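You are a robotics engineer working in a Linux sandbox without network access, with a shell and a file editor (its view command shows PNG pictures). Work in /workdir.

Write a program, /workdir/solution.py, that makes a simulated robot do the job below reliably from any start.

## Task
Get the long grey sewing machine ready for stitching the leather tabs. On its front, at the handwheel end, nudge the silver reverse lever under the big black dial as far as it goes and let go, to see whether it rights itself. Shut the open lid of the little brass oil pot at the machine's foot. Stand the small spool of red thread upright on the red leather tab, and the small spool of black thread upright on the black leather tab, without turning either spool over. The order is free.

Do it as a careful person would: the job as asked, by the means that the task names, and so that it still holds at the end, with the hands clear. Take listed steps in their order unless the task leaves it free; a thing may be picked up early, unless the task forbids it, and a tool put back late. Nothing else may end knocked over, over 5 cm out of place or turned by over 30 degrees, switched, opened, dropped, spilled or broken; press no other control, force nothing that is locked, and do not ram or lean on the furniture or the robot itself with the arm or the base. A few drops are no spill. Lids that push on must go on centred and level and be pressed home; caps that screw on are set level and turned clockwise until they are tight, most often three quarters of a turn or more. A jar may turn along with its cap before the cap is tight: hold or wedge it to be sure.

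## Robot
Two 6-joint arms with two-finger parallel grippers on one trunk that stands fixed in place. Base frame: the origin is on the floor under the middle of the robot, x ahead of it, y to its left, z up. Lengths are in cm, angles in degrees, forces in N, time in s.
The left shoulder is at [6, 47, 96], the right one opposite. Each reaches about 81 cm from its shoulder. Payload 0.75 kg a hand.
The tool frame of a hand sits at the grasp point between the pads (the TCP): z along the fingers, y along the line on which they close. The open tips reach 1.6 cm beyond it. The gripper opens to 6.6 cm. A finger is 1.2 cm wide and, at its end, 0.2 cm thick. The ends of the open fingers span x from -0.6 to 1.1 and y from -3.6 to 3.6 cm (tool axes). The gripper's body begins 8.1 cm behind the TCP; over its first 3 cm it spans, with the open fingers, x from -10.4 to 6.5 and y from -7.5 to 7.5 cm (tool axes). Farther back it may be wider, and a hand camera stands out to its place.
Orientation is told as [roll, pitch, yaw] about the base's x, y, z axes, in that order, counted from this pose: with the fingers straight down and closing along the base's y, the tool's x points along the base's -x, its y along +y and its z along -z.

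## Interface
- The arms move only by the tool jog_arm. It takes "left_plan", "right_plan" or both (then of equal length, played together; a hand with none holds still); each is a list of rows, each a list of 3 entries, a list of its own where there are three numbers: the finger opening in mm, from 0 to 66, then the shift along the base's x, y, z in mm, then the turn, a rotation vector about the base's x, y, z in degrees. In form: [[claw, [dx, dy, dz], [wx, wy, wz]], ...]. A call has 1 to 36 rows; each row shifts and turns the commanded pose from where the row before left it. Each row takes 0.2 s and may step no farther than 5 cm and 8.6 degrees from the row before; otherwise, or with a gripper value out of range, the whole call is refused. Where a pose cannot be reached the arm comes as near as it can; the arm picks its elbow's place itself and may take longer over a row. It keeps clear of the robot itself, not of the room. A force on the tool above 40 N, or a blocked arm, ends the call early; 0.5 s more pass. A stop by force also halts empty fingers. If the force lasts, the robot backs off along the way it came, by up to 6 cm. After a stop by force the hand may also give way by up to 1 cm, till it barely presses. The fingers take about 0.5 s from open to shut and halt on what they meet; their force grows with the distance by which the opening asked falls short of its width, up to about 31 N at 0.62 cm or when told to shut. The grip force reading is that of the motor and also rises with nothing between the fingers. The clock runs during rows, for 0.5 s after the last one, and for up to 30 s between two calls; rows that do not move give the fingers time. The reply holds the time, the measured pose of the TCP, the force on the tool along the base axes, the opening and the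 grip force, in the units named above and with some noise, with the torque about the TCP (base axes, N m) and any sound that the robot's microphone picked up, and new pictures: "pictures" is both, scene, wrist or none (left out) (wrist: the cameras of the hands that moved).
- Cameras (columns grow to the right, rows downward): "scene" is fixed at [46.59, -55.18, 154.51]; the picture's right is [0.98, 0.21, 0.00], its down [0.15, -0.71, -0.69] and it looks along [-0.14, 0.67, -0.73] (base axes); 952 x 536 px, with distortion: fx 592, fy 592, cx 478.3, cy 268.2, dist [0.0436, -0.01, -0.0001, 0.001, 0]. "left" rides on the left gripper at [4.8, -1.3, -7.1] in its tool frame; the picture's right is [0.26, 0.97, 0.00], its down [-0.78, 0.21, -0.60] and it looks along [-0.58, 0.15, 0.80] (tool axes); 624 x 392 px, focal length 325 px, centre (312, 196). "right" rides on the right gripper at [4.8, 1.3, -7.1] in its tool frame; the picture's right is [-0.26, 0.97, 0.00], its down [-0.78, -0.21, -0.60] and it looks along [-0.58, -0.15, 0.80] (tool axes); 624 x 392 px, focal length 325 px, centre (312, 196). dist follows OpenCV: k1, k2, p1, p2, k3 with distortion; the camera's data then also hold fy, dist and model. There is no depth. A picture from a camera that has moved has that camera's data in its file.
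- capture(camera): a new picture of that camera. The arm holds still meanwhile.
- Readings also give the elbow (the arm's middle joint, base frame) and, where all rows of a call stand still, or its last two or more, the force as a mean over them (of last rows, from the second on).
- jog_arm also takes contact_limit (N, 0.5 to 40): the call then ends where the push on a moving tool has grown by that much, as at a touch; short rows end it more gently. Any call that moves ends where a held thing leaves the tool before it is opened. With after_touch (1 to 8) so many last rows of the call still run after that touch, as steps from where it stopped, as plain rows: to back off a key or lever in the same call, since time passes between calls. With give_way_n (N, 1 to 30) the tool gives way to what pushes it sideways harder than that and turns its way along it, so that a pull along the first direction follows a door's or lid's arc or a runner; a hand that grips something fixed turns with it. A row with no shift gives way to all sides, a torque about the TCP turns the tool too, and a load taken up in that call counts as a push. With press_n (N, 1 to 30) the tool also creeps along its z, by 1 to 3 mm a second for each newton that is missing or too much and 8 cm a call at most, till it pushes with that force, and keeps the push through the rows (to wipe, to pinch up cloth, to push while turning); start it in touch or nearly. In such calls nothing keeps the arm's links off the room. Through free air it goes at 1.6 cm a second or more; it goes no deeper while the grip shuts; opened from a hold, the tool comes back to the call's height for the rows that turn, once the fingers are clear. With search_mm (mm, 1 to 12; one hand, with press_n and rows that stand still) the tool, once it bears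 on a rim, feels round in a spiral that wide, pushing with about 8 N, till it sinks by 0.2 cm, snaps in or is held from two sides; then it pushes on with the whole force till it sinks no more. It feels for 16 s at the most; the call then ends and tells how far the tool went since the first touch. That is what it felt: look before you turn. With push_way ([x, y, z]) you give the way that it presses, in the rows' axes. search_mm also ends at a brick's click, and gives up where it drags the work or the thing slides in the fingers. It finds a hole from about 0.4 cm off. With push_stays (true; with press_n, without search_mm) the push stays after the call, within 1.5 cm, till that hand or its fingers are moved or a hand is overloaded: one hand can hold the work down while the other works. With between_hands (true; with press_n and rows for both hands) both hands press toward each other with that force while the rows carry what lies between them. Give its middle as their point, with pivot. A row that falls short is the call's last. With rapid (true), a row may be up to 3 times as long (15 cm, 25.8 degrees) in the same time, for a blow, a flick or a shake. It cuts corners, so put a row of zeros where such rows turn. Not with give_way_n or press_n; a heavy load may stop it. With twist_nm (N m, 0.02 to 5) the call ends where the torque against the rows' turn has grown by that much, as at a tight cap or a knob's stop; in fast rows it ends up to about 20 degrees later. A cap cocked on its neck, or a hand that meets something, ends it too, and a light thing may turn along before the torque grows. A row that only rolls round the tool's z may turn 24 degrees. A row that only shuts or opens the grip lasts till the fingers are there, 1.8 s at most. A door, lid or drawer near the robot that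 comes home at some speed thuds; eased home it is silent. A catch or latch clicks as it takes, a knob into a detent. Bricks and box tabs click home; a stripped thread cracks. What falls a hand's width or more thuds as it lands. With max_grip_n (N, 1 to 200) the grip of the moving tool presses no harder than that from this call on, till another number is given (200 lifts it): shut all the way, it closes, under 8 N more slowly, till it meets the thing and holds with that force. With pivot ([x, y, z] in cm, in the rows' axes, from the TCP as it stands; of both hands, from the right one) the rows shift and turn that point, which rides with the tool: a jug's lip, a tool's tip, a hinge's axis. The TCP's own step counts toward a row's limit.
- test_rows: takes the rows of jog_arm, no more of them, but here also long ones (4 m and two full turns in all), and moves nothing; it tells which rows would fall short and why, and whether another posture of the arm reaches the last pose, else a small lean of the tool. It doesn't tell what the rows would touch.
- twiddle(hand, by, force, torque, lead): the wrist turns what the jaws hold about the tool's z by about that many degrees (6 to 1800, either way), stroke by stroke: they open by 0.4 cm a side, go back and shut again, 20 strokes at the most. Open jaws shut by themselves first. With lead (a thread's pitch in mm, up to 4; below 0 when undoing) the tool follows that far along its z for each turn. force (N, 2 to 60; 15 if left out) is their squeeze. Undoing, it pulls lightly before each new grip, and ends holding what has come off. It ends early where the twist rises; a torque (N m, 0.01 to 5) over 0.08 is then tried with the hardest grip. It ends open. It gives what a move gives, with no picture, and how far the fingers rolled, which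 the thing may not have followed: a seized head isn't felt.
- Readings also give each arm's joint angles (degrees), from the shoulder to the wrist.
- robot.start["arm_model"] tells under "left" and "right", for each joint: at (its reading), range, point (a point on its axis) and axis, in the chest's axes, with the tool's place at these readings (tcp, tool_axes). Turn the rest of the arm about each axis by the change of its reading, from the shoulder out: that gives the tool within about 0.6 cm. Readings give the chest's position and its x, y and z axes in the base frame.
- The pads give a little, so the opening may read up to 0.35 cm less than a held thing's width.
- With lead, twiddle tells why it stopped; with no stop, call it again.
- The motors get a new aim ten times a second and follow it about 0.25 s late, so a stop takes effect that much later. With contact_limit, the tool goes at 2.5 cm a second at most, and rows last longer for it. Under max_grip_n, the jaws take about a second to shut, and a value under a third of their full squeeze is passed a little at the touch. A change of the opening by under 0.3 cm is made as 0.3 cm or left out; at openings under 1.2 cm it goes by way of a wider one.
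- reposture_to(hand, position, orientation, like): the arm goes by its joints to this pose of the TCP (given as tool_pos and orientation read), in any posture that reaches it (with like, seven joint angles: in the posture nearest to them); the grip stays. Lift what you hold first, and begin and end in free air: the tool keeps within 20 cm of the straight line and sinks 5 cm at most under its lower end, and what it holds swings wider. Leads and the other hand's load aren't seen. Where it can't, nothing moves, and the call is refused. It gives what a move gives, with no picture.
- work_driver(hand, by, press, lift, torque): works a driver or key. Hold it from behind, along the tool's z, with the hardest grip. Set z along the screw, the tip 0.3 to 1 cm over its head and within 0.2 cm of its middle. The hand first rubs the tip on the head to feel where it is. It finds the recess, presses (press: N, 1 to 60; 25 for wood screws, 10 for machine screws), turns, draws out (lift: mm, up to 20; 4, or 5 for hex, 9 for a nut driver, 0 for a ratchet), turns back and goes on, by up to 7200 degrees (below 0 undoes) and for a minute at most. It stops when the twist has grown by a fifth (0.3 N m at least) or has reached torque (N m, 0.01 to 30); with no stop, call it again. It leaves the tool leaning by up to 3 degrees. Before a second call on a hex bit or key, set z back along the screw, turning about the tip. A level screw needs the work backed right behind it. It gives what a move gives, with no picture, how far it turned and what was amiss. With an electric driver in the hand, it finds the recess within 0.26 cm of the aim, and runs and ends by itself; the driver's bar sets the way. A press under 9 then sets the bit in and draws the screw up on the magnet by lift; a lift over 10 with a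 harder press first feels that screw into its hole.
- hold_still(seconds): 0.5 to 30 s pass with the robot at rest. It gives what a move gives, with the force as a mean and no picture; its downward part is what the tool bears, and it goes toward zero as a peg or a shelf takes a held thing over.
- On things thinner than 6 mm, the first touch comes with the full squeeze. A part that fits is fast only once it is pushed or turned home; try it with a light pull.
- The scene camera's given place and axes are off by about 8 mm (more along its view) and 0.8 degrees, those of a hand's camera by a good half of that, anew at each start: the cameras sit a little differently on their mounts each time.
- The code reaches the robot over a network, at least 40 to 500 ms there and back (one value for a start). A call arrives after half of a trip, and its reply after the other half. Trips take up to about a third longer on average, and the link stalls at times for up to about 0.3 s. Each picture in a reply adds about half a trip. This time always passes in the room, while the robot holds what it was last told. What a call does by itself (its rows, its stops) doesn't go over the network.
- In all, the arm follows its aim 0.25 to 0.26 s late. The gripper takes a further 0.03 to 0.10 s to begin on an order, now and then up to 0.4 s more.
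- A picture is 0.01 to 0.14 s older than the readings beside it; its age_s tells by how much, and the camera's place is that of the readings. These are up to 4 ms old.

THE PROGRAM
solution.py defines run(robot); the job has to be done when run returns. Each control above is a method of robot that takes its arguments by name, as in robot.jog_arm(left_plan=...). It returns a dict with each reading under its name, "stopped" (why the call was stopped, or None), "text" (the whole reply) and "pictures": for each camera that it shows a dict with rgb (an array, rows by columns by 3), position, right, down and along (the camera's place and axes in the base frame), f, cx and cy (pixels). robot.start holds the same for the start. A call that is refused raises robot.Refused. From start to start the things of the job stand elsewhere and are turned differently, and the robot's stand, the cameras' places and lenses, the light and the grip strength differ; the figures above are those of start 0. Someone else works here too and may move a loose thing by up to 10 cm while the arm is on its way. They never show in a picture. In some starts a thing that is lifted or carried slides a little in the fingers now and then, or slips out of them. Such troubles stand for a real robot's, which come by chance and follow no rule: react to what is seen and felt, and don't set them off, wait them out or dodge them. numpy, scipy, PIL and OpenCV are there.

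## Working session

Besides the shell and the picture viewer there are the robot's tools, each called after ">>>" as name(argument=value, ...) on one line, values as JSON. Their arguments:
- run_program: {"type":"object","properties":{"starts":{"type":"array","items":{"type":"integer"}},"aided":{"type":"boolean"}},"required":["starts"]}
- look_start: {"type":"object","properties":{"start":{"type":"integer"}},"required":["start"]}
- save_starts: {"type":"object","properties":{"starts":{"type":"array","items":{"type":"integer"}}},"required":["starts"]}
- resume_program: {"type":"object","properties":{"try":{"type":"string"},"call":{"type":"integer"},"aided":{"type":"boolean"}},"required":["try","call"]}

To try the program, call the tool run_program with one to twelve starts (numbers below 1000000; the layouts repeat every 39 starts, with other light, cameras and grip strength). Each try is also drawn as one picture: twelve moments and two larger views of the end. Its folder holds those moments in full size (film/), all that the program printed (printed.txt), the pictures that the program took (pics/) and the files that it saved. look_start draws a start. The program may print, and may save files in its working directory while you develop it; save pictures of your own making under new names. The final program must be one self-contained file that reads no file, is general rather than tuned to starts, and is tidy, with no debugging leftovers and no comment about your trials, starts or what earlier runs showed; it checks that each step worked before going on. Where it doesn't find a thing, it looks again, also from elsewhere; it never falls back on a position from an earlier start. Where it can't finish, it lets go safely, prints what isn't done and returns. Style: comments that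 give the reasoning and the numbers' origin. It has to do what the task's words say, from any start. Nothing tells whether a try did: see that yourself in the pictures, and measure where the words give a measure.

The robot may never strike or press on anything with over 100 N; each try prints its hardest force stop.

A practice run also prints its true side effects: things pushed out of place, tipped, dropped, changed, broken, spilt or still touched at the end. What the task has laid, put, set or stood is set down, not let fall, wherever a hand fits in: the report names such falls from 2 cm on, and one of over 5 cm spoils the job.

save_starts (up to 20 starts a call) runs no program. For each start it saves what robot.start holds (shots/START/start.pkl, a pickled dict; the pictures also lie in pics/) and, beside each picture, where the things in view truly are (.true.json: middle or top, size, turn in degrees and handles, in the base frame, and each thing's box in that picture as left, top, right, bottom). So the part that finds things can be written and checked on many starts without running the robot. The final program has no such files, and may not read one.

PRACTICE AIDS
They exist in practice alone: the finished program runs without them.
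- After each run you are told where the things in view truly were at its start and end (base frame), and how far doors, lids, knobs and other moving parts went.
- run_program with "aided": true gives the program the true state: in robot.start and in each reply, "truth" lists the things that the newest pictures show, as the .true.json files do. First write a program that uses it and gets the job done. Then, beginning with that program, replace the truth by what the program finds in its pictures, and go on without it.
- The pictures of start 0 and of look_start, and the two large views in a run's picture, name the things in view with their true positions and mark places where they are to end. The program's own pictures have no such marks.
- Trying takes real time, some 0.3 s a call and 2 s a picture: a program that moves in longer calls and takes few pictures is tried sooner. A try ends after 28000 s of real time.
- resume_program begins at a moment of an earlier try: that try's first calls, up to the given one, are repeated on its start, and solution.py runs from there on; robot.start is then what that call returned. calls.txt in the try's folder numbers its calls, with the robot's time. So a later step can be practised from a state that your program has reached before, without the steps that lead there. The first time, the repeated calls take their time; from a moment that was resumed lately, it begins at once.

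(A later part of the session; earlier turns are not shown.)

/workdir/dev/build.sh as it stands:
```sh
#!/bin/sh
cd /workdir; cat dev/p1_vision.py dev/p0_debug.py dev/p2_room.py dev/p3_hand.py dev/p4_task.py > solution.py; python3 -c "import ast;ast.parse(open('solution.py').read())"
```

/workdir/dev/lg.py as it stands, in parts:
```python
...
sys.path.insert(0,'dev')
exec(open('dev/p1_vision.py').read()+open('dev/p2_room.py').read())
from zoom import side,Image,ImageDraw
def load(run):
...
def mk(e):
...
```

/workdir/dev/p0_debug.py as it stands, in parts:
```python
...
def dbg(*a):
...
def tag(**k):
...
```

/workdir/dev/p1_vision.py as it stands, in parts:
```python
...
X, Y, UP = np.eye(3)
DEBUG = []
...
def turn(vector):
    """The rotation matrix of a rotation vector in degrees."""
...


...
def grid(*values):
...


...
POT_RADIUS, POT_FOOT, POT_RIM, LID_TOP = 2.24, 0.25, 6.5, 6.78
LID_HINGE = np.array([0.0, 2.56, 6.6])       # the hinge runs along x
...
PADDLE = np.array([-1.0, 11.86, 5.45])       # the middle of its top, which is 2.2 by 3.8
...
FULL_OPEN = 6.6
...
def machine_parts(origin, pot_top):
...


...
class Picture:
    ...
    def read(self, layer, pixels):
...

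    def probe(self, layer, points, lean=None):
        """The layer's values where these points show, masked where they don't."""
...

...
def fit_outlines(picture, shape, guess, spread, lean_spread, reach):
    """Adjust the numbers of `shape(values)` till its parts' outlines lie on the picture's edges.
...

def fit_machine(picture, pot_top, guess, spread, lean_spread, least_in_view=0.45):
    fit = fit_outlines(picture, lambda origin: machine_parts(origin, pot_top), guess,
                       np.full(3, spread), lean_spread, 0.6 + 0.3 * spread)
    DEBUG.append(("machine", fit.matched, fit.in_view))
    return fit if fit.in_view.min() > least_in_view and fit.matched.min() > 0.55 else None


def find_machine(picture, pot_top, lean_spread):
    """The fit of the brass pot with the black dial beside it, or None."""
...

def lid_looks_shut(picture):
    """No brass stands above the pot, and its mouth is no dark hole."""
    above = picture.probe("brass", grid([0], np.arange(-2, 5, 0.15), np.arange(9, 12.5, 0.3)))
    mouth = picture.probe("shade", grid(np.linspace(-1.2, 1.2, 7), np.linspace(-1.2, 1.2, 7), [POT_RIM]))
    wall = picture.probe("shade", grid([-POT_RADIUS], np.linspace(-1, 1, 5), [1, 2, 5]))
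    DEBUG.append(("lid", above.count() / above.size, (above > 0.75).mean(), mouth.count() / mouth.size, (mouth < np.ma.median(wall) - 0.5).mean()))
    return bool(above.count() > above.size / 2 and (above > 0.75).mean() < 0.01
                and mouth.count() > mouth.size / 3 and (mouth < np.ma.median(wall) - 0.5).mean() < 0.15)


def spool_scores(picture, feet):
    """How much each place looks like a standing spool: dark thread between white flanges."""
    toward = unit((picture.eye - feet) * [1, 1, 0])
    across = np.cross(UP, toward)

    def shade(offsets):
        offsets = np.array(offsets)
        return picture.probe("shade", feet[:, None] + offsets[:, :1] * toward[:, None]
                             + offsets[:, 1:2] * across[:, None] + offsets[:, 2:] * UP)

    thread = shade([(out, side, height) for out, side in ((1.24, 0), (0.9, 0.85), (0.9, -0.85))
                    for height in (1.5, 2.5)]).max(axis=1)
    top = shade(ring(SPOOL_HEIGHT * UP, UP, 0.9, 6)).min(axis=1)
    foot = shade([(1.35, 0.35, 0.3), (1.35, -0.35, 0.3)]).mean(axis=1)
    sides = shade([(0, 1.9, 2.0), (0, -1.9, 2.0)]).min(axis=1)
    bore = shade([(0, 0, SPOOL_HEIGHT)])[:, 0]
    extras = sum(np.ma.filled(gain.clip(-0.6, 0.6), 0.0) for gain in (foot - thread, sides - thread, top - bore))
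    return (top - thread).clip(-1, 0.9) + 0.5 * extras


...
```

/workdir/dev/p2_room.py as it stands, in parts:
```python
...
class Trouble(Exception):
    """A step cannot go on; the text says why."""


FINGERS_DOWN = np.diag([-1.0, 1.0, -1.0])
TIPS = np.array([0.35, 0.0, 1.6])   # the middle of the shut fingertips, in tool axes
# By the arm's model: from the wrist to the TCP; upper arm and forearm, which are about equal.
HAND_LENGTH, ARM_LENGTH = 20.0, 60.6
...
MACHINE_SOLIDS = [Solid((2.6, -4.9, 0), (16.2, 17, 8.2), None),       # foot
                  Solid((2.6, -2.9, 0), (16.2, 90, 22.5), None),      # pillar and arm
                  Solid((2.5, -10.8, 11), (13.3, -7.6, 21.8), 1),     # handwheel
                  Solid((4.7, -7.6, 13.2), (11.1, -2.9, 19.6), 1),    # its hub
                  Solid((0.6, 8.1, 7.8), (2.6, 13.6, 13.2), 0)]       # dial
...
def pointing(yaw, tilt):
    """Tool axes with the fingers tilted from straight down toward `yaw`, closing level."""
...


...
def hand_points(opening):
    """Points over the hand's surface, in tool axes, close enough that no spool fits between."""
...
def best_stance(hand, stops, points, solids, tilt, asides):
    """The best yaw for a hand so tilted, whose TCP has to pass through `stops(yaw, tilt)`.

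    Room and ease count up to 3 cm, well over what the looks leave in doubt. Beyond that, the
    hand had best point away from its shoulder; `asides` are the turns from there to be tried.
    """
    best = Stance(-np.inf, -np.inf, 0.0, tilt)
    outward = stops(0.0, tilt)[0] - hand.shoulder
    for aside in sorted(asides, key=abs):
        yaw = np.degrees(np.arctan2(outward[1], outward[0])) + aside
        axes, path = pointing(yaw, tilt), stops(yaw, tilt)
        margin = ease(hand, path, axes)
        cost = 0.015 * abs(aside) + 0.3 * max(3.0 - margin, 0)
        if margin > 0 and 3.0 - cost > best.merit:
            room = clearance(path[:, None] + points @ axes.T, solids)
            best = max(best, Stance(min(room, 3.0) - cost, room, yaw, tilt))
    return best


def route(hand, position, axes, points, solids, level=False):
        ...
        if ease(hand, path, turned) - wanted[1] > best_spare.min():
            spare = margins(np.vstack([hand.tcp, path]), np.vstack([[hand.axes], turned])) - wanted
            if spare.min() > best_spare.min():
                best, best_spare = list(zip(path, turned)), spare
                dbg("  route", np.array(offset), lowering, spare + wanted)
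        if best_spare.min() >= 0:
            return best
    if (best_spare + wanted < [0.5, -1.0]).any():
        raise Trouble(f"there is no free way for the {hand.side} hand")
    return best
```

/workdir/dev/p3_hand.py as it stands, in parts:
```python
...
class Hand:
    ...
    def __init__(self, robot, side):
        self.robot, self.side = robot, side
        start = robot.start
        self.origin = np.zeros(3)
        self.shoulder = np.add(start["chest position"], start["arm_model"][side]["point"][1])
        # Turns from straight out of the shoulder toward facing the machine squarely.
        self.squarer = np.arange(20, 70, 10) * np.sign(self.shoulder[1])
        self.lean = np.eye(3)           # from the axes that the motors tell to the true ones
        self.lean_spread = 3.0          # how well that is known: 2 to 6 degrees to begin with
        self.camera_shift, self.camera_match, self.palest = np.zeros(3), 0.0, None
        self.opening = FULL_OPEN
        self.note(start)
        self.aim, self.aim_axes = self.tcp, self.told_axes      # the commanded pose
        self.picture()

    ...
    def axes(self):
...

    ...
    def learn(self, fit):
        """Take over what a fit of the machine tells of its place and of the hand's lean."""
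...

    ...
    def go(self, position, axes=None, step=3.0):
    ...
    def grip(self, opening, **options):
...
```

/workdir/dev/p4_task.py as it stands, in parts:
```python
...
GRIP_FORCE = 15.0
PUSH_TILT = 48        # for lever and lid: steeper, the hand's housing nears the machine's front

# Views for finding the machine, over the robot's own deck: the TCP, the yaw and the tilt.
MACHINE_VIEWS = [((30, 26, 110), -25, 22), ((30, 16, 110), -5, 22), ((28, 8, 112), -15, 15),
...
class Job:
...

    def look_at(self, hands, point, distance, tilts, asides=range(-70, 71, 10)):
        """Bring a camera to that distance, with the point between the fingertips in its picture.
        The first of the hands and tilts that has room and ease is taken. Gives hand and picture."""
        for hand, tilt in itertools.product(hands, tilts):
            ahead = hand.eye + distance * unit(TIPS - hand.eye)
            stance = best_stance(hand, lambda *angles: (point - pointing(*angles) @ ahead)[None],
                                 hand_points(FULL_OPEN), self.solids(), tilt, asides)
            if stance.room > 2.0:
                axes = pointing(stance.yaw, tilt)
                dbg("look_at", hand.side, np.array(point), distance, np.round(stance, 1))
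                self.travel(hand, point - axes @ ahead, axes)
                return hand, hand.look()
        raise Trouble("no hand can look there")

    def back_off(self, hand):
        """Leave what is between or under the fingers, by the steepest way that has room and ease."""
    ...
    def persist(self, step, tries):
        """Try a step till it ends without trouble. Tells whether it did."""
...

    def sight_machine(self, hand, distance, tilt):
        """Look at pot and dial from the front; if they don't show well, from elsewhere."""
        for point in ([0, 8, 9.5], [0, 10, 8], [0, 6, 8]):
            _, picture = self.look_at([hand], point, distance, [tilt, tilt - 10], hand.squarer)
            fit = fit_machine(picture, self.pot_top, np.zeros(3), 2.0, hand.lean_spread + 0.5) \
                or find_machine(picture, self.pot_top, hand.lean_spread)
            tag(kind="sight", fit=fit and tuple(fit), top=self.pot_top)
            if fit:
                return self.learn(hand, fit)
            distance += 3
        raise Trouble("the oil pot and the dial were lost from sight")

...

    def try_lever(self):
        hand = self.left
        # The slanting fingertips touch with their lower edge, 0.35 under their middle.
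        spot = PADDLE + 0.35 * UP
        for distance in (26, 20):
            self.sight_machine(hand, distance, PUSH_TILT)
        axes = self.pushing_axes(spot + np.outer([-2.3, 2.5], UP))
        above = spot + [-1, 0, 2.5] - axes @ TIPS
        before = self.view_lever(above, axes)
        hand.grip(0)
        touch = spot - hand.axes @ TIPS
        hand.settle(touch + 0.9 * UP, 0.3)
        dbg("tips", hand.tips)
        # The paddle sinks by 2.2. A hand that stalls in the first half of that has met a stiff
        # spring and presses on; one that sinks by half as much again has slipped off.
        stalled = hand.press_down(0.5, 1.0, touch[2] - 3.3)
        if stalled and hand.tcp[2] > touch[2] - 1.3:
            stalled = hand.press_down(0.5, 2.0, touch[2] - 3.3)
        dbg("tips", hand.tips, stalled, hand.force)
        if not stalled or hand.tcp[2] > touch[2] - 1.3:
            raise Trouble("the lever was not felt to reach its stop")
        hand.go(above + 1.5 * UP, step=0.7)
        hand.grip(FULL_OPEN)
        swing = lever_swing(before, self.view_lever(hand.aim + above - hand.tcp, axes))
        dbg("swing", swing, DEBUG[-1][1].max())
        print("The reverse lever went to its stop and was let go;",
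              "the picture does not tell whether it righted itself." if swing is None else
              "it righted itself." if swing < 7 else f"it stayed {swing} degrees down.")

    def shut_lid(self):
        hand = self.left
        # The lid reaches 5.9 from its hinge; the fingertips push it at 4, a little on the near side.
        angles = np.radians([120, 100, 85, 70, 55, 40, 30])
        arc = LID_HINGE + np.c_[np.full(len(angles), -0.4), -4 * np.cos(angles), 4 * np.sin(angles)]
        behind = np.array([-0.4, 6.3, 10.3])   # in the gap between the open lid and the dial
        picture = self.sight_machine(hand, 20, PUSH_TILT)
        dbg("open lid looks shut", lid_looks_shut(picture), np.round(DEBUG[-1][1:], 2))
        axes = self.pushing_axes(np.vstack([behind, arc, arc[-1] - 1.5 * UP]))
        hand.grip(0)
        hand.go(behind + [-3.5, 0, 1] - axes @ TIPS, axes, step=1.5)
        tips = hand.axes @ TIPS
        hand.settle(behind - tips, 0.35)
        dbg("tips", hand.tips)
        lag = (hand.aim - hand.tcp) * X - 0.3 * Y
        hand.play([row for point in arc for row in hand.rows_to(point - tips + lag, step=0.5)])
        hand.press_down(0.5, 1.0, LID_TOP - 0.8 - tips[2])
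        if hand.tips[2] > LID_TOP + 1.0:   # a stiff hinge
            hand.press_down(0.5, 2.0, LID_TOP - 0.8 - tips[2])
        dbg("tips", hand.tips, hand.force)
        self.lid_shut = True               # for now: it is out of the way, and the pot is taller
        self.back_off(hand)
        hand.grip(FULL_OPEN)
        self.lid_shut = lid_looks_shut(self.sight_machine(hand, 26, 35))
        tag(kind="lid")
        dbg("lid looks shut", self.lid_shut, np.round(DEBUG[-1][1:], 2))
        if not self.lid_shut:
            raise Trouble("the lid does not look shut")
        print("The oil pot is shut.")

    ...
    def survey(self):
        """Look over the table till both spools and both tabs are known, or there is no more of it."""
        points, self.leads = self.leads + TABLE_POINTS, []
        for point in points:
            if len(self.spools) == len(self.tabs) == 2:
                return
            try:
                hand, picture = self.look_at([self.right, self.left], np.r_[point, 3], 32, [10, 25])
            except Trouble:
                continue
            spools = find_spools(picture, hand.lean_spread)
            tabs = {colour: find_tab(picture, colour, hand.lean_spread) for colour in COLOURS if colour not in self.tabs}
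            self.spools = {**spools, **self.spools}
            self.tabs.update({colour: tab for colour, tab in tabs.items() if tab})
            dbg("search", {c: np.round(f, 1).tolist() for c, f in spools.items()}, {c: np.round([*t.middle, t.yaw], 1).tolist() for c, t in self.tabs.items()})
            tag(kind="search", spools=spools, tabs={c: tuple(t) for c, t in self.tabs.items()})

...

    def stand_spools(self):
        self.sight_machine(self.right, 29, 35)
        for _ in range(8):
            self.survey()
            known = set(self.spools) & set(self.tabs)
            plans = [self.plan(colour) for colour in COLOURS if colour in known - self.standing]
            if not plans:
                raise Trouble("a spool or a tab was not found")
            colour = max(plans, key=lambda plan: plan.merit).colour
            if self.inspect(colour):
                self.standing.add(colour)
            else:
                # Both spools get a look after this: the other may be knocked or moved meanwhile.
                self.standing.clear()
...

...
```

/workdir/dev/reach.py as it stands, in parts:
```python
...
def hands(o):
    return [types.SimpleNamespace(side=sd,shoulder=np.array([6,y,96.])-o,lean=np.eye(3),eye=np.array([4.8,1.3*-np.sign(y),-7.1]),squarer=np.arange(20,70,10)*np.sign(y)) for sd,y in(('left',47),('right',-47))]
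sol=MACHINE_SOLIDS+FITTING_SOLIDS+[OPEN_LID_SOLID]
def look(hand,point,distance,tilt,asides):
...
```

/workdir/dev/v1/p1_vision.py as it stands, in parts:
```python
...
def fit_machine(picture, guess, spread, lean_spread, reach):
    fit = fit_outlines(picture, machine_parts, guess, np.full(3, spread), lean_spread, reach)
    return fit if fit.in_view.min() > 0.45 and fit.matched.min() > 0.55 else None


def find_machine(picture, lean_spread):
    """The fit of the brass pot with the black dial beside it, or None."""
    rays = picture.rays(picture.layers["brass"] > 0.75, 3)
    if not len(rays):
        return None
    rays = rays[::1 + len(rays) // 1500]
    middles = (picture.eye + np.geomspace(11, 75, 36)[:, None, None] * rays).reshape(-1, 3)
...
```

View /workdir/view/z.png

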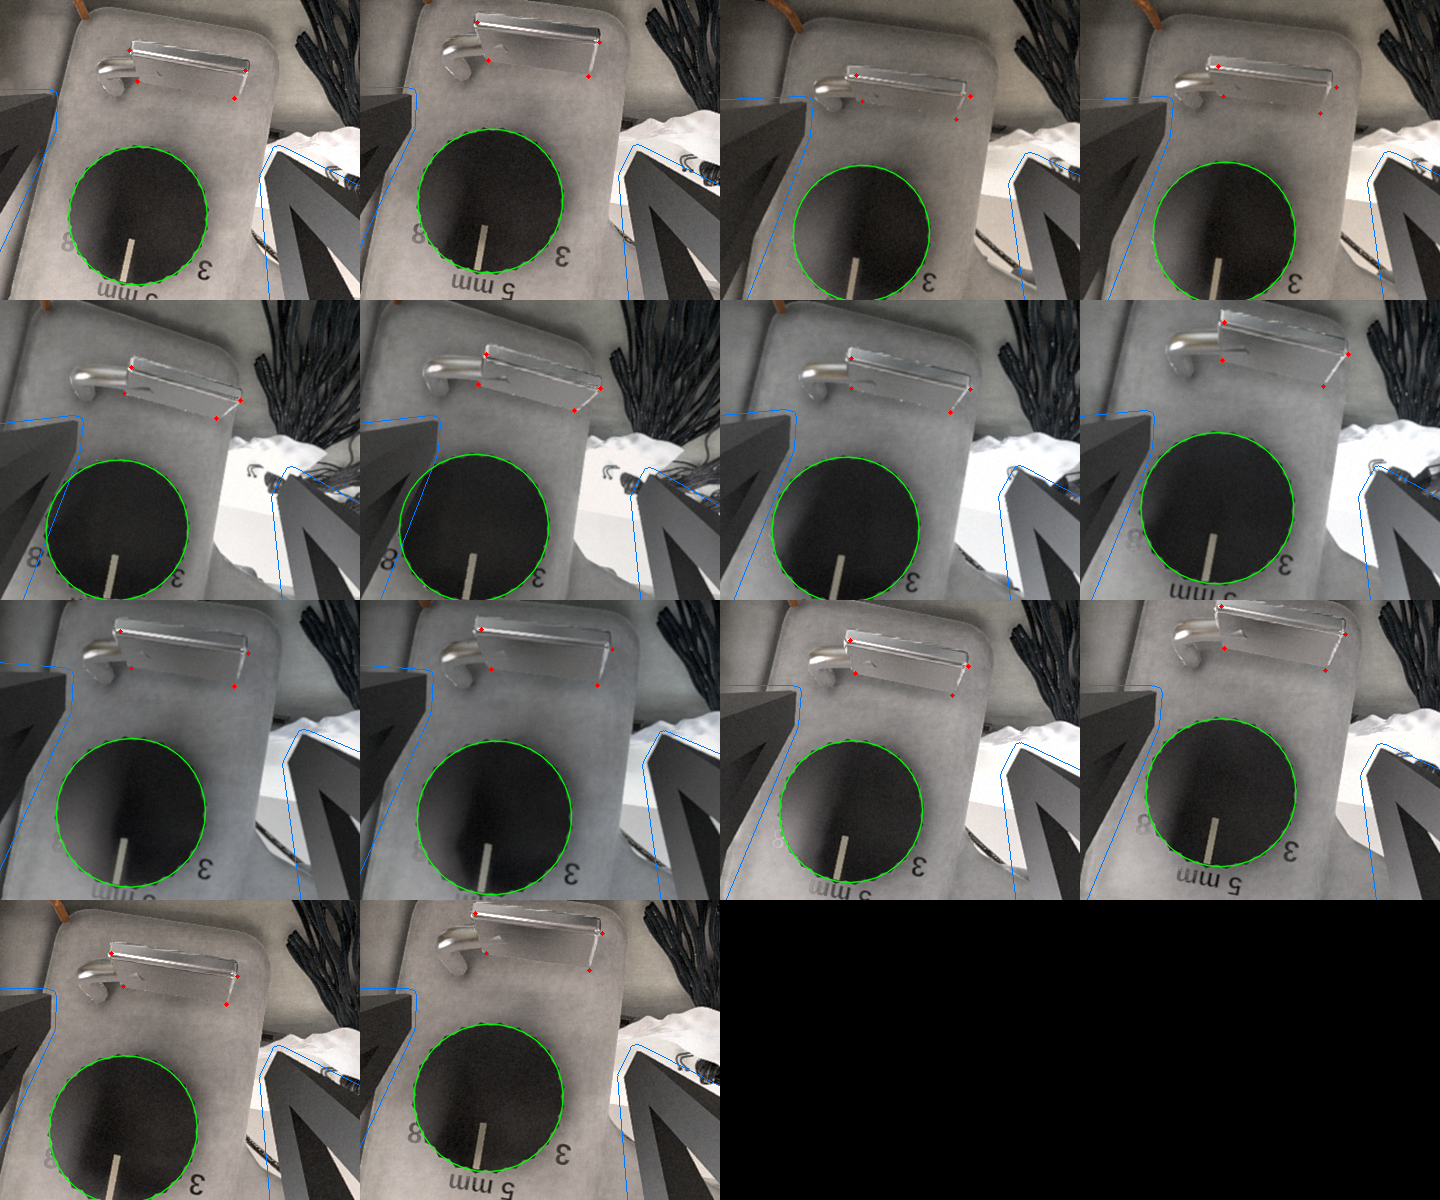

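```bash
cd /workdir && cat > dev/ed1.py <<'E'
import re
def sub(path, old, new, count=1):
    s=open(path).read()
    assert s.count(old)>=1, (path, old[:60])
    assert count!=1 or s.count(old)==1, (path,'many', old[:60])
    open(path,'w').write(s.replace(old,new))
V,R,H,T='dev/p1_vision.py','dev/p2_room.py','dev/p3_hand.py','dev/p4_task.py'
E
cat > dev/e.py <<'E'
exec(open('dev/ed1.py').read())
sub(V,'''def fit_machine(picture, pot_top, guess, spread, lean_spread, least_in_view=0.45):''','''def fit_machine(picture, pot_top, guess, spread, lean_spread):''')
sub(V,'''    return fit if fit.in_view.min() > least_in_view and fit.matched.min() > 0.55 else None
''','''    return fit if fit.in_view.min() > 0.45 and fit.matched.min() > 0.55 else None


def fit_dial(picture):
    """The fit of the machine by its dial alone, from so near that the pot is out of the picture."""
    fit = fit_outlines(picture, lambda origin: machine_parts(origin, POT_RIM)[1:], np.zeros(3),
                       np.ones(3), 0.5, 1.2)
    return fit if fit.in_view[0] > 0.6 and fit.matched[0] > 0.5 else None
''')
s=open(V).read()
a=s.index('def lid_looks_shut');b=s.index('def spool_scores')
s=s[:a]+'''def lid_looks_shut(picture):
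    """No brass shows where a lid open by 20 degrees or more would, and the mouth is no dark hole."""
    swing = turn(-np.arange(20, 130)[:, None] * X)
    above = picture.probe("brass", LID_HINGE + swing @ (-5.0 * Y))
    mouth = picture.probe("shade", grid(*[np.linspace(-1.2, 1.2, 7)] * 2, [POT_RIM]))
    wall = picture.probe("shade", grid([-POT_RADIUS], np.linspace(-1, 1, 5), [1, 2, 5]))
    DEBUG.append(("lid", above.count() / above.size, (above > 0.75).sum(), mouth.count() / mouth.size, (mouth < np.ma.median(wall) - 0.5).mean()))
    return bool(above.count() > 0.7 * above.size and (above > 0.75).sum() < 2
                and mouth.count() > mouth.size / 3 and (mouth < np.ma.median(wall) - 0.5).mean() < 0.4)


'''+s[b:]
open(V,'w').write(s)
sub(R,'''    Room and ease count up to 3 cm, well over what the looks leave in doubt. Beyond that, the
    hand had best point away from its shoulder; `asides` are the turns from there to be tried.
    """''','''    Room and ease count up to 3 cm, well over what the looks leave in doubt. `asides` are the
    turns to be tried, counted from pointing away from the shoulder; the first is preferred.
    """''')
sub(R,'''    for aside in sorted(asides, key=abs):''','''    for aside in asides:''')
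sub(R,'''cost = 0.015 * abs(aside) + ''','''cost = 0.015 * abs(aside - asides[0]) + ''')
sub(H,'''self.squarer = np.arange(20, 70, 10) * np.sign(self.shoulder[1])''','''self.squarer = np.array([20, 30, 40, 10, 50, 60, 0]) * np.sign(self.shoulder[1])''')
sub(T,'''asides=range(-70, 71, 10)):''','''asides=ANY_SIDE):''')
sub(T,'''PUSH_TILT = 48        # for lever and lid: steeper, the hand's housing nears the machine's front
''','''PUSH_TILT = 48        # for lever and lid: steeper, the hand's housing nears the machine's front
ANY_SIDE = sorted(range(-70, 71, 10), key=abs)
''')
s=open(T).read()
a=s.index('    def sight_machine');b=s.index('    def try_lever')
s=s[:a]+'''    def sight_machine(self, hand, distance, tilt, point=(0, 8, 9)):
        """Look at pot and dial from the front; if they don't show well, from elsewhere."""
        for farther, shift in ((0, (0, 0, 0)), (3, (0, -2, 0)), (6, (0, 2, -1)), (9, (0, 0, -1))):
            try:
                _, picture = self.look_at([hand], np.add(point, shift), distance + farther,
                                          [tilt, tilt + 10, tilt - 10], hand.squarer)
            except OutOfReach:
                continue
            fit = fit_machine(picture, self.pot_top, np.zeros(3), 2.0, hand.lean_spread + 0.5) \\
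                or find_machine(picture, self.pot_top, hand.lean_spread)
            tag(kind="sight", fit=fit and tuple(fit), top=self.pot_top)
            if fit:
                return self.learn(hand, fit)
        raise Trouble(f"the {hand.side} hand gets no view of the oil pot and the dial")

    def pushing_axes(self, tips):
        """The left hand's axes for bringing its shut fingertips to these places on the machine.
        Only where the arm would be too short does it lie flatter, which brings the camera low."""
        points = hand_points(0)
        for tilt in (PUSH_TILT, PUSH_TILT + 6, PUSH_TILT + 12):
            stance = best_stance(self.left, lambda *angles: tips - pointing(*angles) @ TIPS,
                                 points[points[:, 2] < -2], MACHINE_SOLIDS, tilt, self.left.squarer)
            dbg("stance", np.round(stance, 1))
            if stance.room > 0.5:
                return pointing(stance.yaw, tilt)
        raise OutOfReach("the left hand has no room to push")

    def view_lever(self, position, axes):
        """A picture from right above the paddle, with the machine placed anew by its dial."""
        hand = self.left
        hand.go(position, axes, step=1.5)
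        fit = fit_dial(hand.look())
        tag(kind="lever", fit=fit and tuple(fit), top=self.pot_top)
        return self.learn(hand, fit) if fit else hand.picture()

'''+s[b:]
open(T,'w').write(s)
sub(R,'''    """A step cannot go on; the text says why."""
''','''    """A step cannot go on; the text says why."""


class OutOfReach(Trouble):
    """A move was not begun, for want of reach or room."""
''')
sub(R,'''raise Trouble(f"there is no free way''','''raise OutOfReach(f"there is no free way''')
sub(T,'''raise Trouble("no hand can look there")''','''raise OutOfReach("no hand can look there")''')
sub(T,'''            except Trouble:
                continue
            spools = find_spools''','''            except OutOfReach:
                continue
            spools = find_spools''')
sub(T,'''        self.lid_shut = True               # for now: it is out of the way, and the pot is taller
        self.back_off(hand)
        hand.grip(FULL_OPEN)
        self.lid_shut = lid_looks_shut(self.sight_machine(hand, 26, 35))
''','''        self.lid_shut = hand.tips[2] < LID_TOP + 1.5   # as felt; the picture has the last word
        self.back_off(hand)
        hand.grip(FULL_OPEN)
        self.lid_shut = lid_looks_shut(self.sight_machine(hand, 26, 35, point=(0, 5, 8)))
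''')
sub(T,'''        self.sight_machine(self.right, 29, 35)
        for _ in range(8):''','''        for _ in range(8):''')
sub(T,'''    def stand_spools(self):
''','''    def stand_spools(self):
        if not self.tried:
            # This tells the right hand its lean, and where the machine is by its own readings.
            self.persist(lambda: self.sight_machine(self.right, 30, 35), 1)
''')
E
python3 dev/e.py && sh dev/build.sh && sed -i 's/squarer=np.arange(20,70,10)\*np.sign(y)/squarer=np.array([20, 30, 40, 10, 50, 60, 0])*np.sign(y)/' dev/reach.py && cat > dev/z9.py <<'E'
exec(open('dev/reach.py').read().split("if __name__")[0])
for x in (48,53.3,58.3,63.3,68):
    for y in (-8.4,-3.4,1.6,6.6,11.6,16.6):
        o=np.array([x,y,82.]);L,R=hands(o);line=f'{x:5.1f} {y:5.1f} L'
        for d,t in((26,48),(20,48)): line+=look(L,np.array([0,8,9.]),d,t,L.squarer)
        line+=look(L,np.array([0,5,8.]),26,35,L.squarer)
        j=Job.__new__(Job);j.left=L
        spot=PADDLE+.35*UP
        angles = np.radians([120, 100, 85, 70, 55, 40, 30])
        arc = LID_HINGE + np.c_[np.full(len(angles), -0.4), -4 * np.cos(angles), 4 * np.sin(angles)]
        for tips in (spot+np.outer([-2.3,2.5],UP),np.vstack([[-0.4, 6.3, 10.3],arc,arc[-1]-1.5*UP])):
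            try: z=j.pushing_axes(tips)[:,2];line+=f' | yaw {np.degrees(np.arctan2(z[1],z[0])):4.0f} t{np.degrees(np.arccos(-z[2])):3.0f}'
            except Trouble: line+=' |      none     '
        line+='  R'
        for d,t in((30,35),(30,45),(33,35),(33,45),(39,45)): line+=look(R,np.array([0,8,9.]),d,t,R.squarer)
        print(line)
E
python3 dev/z9.py
cat > dev/z10.py <<'E'
exec(open('dev/lg.py').read().split("if __name__")[0])
import glob
for r in sorted(glob.glob('runs/00[789]*')):
    L,P=load(r);line=r
    for e in P:
        if e[0]=='left' and e[5].get('kind') in('sight','lid') and e[5].get('fit'):
            p=mk(e);v,lean=e[5]['fit'][:2]
            R=turn(lean);p.eye=p.pivot+R@(p.eye-p.pivot)-v;p.axes=p.axes@R.T;p.pivot=p.pivot-v
            now=[x['now'] for x in e[1]['truth'] if x['name']=='oil reservoir lid']
            line+=f" | {now and round(now[0])} {int(lid_looks_shut(p))} "+' '.join(f'{float(x):.1f}' for x in DEBUG[-1][1:])
    print(line)
E
python3 dev/z10.py 2>&1 | tail -20
```

```text
 48.0  -8.4 L -33 -37 -43 | yaw   -7 t 48 | yaw  -30 t 48  R  44  46  47  49  55
 48.0  -3.4 L -30 -24 -40 | yaw  -14 t 48 | yaw   -7 t 48  R  46  48  49  51  56
 48.0   1.6 L -27 -21 -37 | yaw  -10 t 48 | yaw   -4 t 48  R  48  50  51  52  57
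 48.0   6.6 L -23 -17 -34 | yaw   -5 t 48 | yaw  -10 t 48  R  50  51  52  53  58
 48.0  11.6 L -19 -13 -30 | yaw  -10 t 48 | yaw   -6 t 48  R  51  52  53  55  59
 48.0  16.6 L -24 -17 -25 | yaw   -5 t 48 | yaw   -1 t 48  R  62  53  54  56  60
 53.3  -8.4 L -28 -33 -38 | yaw  -14 t 48 | yaw  -37 t 48  R  39  41  42  44  49
 53.3  -3.4 L -25 -30 -36 | yaw  -10 t 48 | yaw  -24 t 48  R  42  43  44  46  51
 53.3   1.6 L -22 -27 -33 | yaw   -6 t 48 | yaw  -10 t 48  R  44  45  46  48  53
 53.3   6.6 L -18 -23 -29 | yaw  -12 t 48 | yaw   -7 t 48  R  46  47  48  49  54
 53.3  11.6 L -14 -18 -25 | yaw   -7 t 48 | yaw   -2 t 48  R  57  48  49  51  55
 53.3  16.6 L -18 -13 -20 | yaw   -2 t 48 | yaw   -8 t 48  R   -  50  61  52  56
 58.3  -8.4 L -34 -29 -34 | yaw  -11 t 48 | yaw  -34 t 60  R  35  37  38  39  45
 58.3  -3.4 L -31 -26 -32 | yaw   -7 t 48 | yaw  -31 t 48  R  38  39  40  42  47
 58.3   1.6 L -18 -23 -29 | yaw  -14 t 48 | yaw  -18 t 48  R  40  41  42  44  48
 58.3   6.6 L -14 -19 -25 | yaw  -10 t 48 | yaw   -4 t 48  R  52  43  44  45  50
 58.3  11.6 L  -9 -15 -21 | yaw   -5 t 48 | yaw  -10 t 48  R   -  45  56  47  51
 58.3  16.6 L -14 -10 -16 | yaw   -0 t 48 | yaw   -5 t 48  R   -  56   -  48  52
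 63.3  -8.4 L -30 -26 -31 | yaw  -18 t 48 |      none       R  32  33  34  35  40
 63.3  -3.4 L -27 -23 -28 | yaw  -15 t 48 | yaw  -28 t 60  R  34  35  36  38  42
 63.3   1.6 L -24 -20 -25 | yaw  -11 t 48 | yaw  -25 t 48  R  37  38  39  40  44
 63.3   6.6 L -20 -16 -21 | yaw   -7 t 48 | yaw  -11 t 48  R  49  40  51  42  46
 63.3  11.6 L -16 -12 -17 | yaw   -3 t 48 | yaw   -7 t 48  R   -  52   -  44  48
 63.3  16.6 L -11  -7 -13 | yaw    1 t 48 | yaw   -3 t 48  R   -   -   -  55  49
 68.0  -8.4 L -27 -24 -38 | yaw  -26 t 54 |      none       R  28  29  30  32  36
 68.0  -3.4 L -24 -20 -25 | yaw  -13 t 48 |      none       R  41  32  33  34  39
 68.0   1.6 L -21 -17 -22 | yaw   -9 t 48 | yaw  -33 t 60  R  44  35  45  37  41
 68.0   6.6 L -17 -13 -18 | yaw   -5 t 48 | yaw  -19 t 54  R   -  47   -  39  43
 68.0  11.6 L -13  -9 -15 | yaw   -1 t 48 | yaw   -6 t 48  R   -   -   -  51  44
 68.0  16.6 L  -8  -5 -10 | yaw    3 t 48 | yaw   -2 t 48  R   -   -   -   -  46
/workdir/dev/z10.py:10: UserWarning: Warning: converting a masked element to nan.
  line+=f" | {now and round(now[0])} {int(lid_looks_shut(p))} "+' '.join(f'{float(x):.1f}' for x in DEBUG[-1][1:])
runs/007_start0 | 110 0 0.0 nan 0.0 nan | 110 0 0.0 nan 0.0 nan | 110 0 0.0 nan 0.0 nan | 0 0 0.0 nan 0.0 nan
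runs/007_start1 | 110 0 0.0 nan 0.0 nan | 110 0 0.0 nan 0.0 nan | 110 0 0.0 nan 0.0 nan | 0 0 0.0 nan 0.0 nan
runs/007_start10 | 110 0 0.0 nan 0.0 nan | 110 0 0.0 nan 0.0 nan | 110 0 0.0 nan 0.0 nan | 0 0 0.0 nan 0.0 nan
runs/007_start18 | 110 0 0.0 nan 0.0 nan | 110 0 0.0 nan 0.0 nan | 110 0 0.0 nan 0.0 nan | 0 0 0.0 nan 0.0 nan
runs/007_start5 | 110 0 0.0 nan 0.0 nan | 110 0 0.0 nan 0.0 nan | 110 0 0.0 nan 0.0 nan | 0 0 0.0 nan 0.0 nan
runs/007_start9 | 110 0 0.0 nan 0.0 nan | 110 0 0.0 nan 0.0 nan | 110 0 0.0 nan 0.0 nan | 0 0 0.0 nan 0.0 nan
runs/008_start10 | 110 0 1.0 19.0 1.0 0.9 | 110 0 1.0 25.0 1.0 1.0
runs/008_start18 | 110 0 1.0 0.0 1.0 1.0 | 110 0 1.0 21.0 1.0 1.0
runs/008_start5 | 110 0 1.0 15.0 1.0 1.0 | 110 0 1.0 25.0 1.0 1.0 | 110 0 1.0 25.0 1.0 1.0
runs/008_start9 | 110 0 1.0 26.0 1.0 0.7 | 110 0 1.0 29.0 1.0 0.6 | 110 0 1.0 28.0 1.0 0.5 | 0 1 1.0 0.0 1.0 0.0
runs/009_start10 | 110 0 1.0 0.0 1.0 0.9 | 110 0 0.4 1.0 1.0 0.8 | 110 0 0.6 2.0 0.2 1.0 | 0 0 0.5 0.0 0.6 0.1
runs/009_start11 | 110 0 0.9 0.0 1.0 1.0 | 110 0 0.5 0.0 1.0 1.0 | 110 0 0.4 0.0 0.7 1.0 | 0 1 0.7 0.0 0.5 0.2 | 0 0 0.6 0.0 1.0 0.1 | 0 0 0.7 0.0 0.6 0.3 | 0 0 0.6 0.0 1.0 0.1 | 0 0 0.7 0.0 0.6 0.2
runs/009_start18 | 110 0 1.0 0.0 1.0 1.0 | 110 0 0.5 0.0 1.0 1.0 | 110 0 0.5 0.0 0.6 1.0 | 0 1 1.0 0.0 1.0 0.0
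runs/009_start20 | 110 0 1.0 0.0 1.0 0.9 | 110 0 0.6 0.0 0.7 0.9 | 110 0 0.6 1.0 0.1 1.0 | 0 1 1.0 0.0 1.0 0.0
runs/009_start8 | 110 0 1.0 0.0 1.0 1.0 | 110 0 0.5 2.0 1.0 1.0 | 110 0 0.6 2.0 0.2 1.0 | 0 1 1.0 0.0 1.0 0.0
runs/009_start9 | 110 0 1.0 0.0 1.0 1.0 | 110 0 0.6 13.0 0.9 0.9 | 110 0 0.7 12.0 0.6 0.9 | 0 1 1.0 0.0 1.0 0.0
```

```bash
cd /workdir && cat > dev/z10.py <<'E'
exec(open('dev/lg.py').read().split("if __name__")[0])
import glob
for r in sorted(glob.glob('runs/00[89]*')):
    L,P=load(r);line=r
    for e in P:
        if e[0]=='left' and e[5].get('kind') in('sight','lid') and e[5].get('fit'):
            p=mk(e);v,lean=e[5]['fit'][:2]
            R=turn(lean);p.eye=p.pivot+R@(p.eye-p.pivot)-v;p.axes=p.axes@R.T;p.pivot=p.pivot-v
            now=[x['now'] for x in e[1]['truth'] if x['name']=='oil reservoir lid']
            ang=np.arange(20,130);sw=turn(-ang[:,None]*X)
            a=p.probe('brass',LID_HINGE+sw@(-4.0*Y))
            line+=f" | {now and round(now[0])}: {a.count()/a.size:.1f} {a.max():.2f}@{ang[a.argmax()]}"
    print(line)
E
python3 dev/z10.py 2>&1 | tail -20
```

```text
runs/008_start10 | 110: 1.0 1.03@96 | 110: 1.0 0.98@93
runs/008_start18 | 110: 1.0 0.76@96 | 110: 1.0 0.79@112
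runs/008_start5 | 110: 1.0 0.96@97 | 110: 1.0 0.91@99 | 110: 1.0 0.93@93
runs/008_start9 | 110: 1.0 0.93@125 | 110: 1.0 0.96@115 | 110: 1.0 0.91@98 | 0: 1.0 0.16@120
runs/009_start10 | 110: 1.0 0.80@103 | 110: 0.4 0.87@104 | 110: 0.6 0.92@104 | 0: 0.5 0.07@116
runs/009_start11 | 110: 1.0 0.70@107 | 110: 0.5 0.72@106 | 110: 0.4 0.75@107 | 0: 0.8 0.05@53 | 0: 0.6 0.02@76 | 0: 0.8 0.04@75 | 0: 0.7 0.03@67 | 0: 0.8 0.04@48
runs/009_start18 | 110: 1.0 0.73@105 | 110: 0.5 0.76@105 | 110: 0.5 0.76@105 | 0: 1.0 0.05@68
runs/009_start20 | 110: 1.0 0.76@102 | 110: 0.6 0.82@101 | 110: 0.6 0.82@103 | 0: 1.0 -0.01@105
runs/009_start8 | 110: 1.0 0.81@103 | 110: 0.6 0.85@103 | 110: 0.6 0.85@104 | 0: 1.0 0.06@91
runs/009_start9 | 110: 1.0 0.90@103 | 110: 0.7 0.98@98 | 110: 0.8 0.95@98 | 0: 1.0 0.12@102
```

```bash
cd /workdir && cat > dev/e.py <<'E'
exec(open('dev/ed1.py').read())
s=open(V).read()
a=s.index('def lid_looks_shut');b=s.index('def spool_scores')
s=s[:a]+'''def lid_looks_shut(picture):
    """No brass shows where a lid open by 25 degrees or more would, and the mouth is no dark hole."""
    above = picture.probe("brass", LID_HINGE + turn(-np.arange(25, 130)[:, None] * X) @ (-4.0 * Y))
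    mouth = picture.probe("shade", grid(*[np.linspace(-1.2, 1.2, 7)] * 2, [POT_RIM]))
    wall = picture.probe("shade", grid([-POT_RADIUS], np.linspace(-1, 1, 5), [1, 2, 5]))
    DEBUG.append(("lid", above.count() / above.size, above.max(), mouth.count() / mouth.size, (mouth < np.ma.median(wall) - 0.5).mean()))
    # Even edge-on, the lid gives 0.7 in the brass layer; the grey machine behind it stays under 0.2.
    return bool(above.count() > above.size / 2 and above.max() < 0.5
                and mouth.count() > mouth.size / 3 and (mouth < np.ma.median(wall) - 0.5).mean() < 0.4)


'''+s[b:]
open(V,'w').write(s)
E
python3 dev/e.py && sh dev/build.sh && echo ok
```

```text
ok
```

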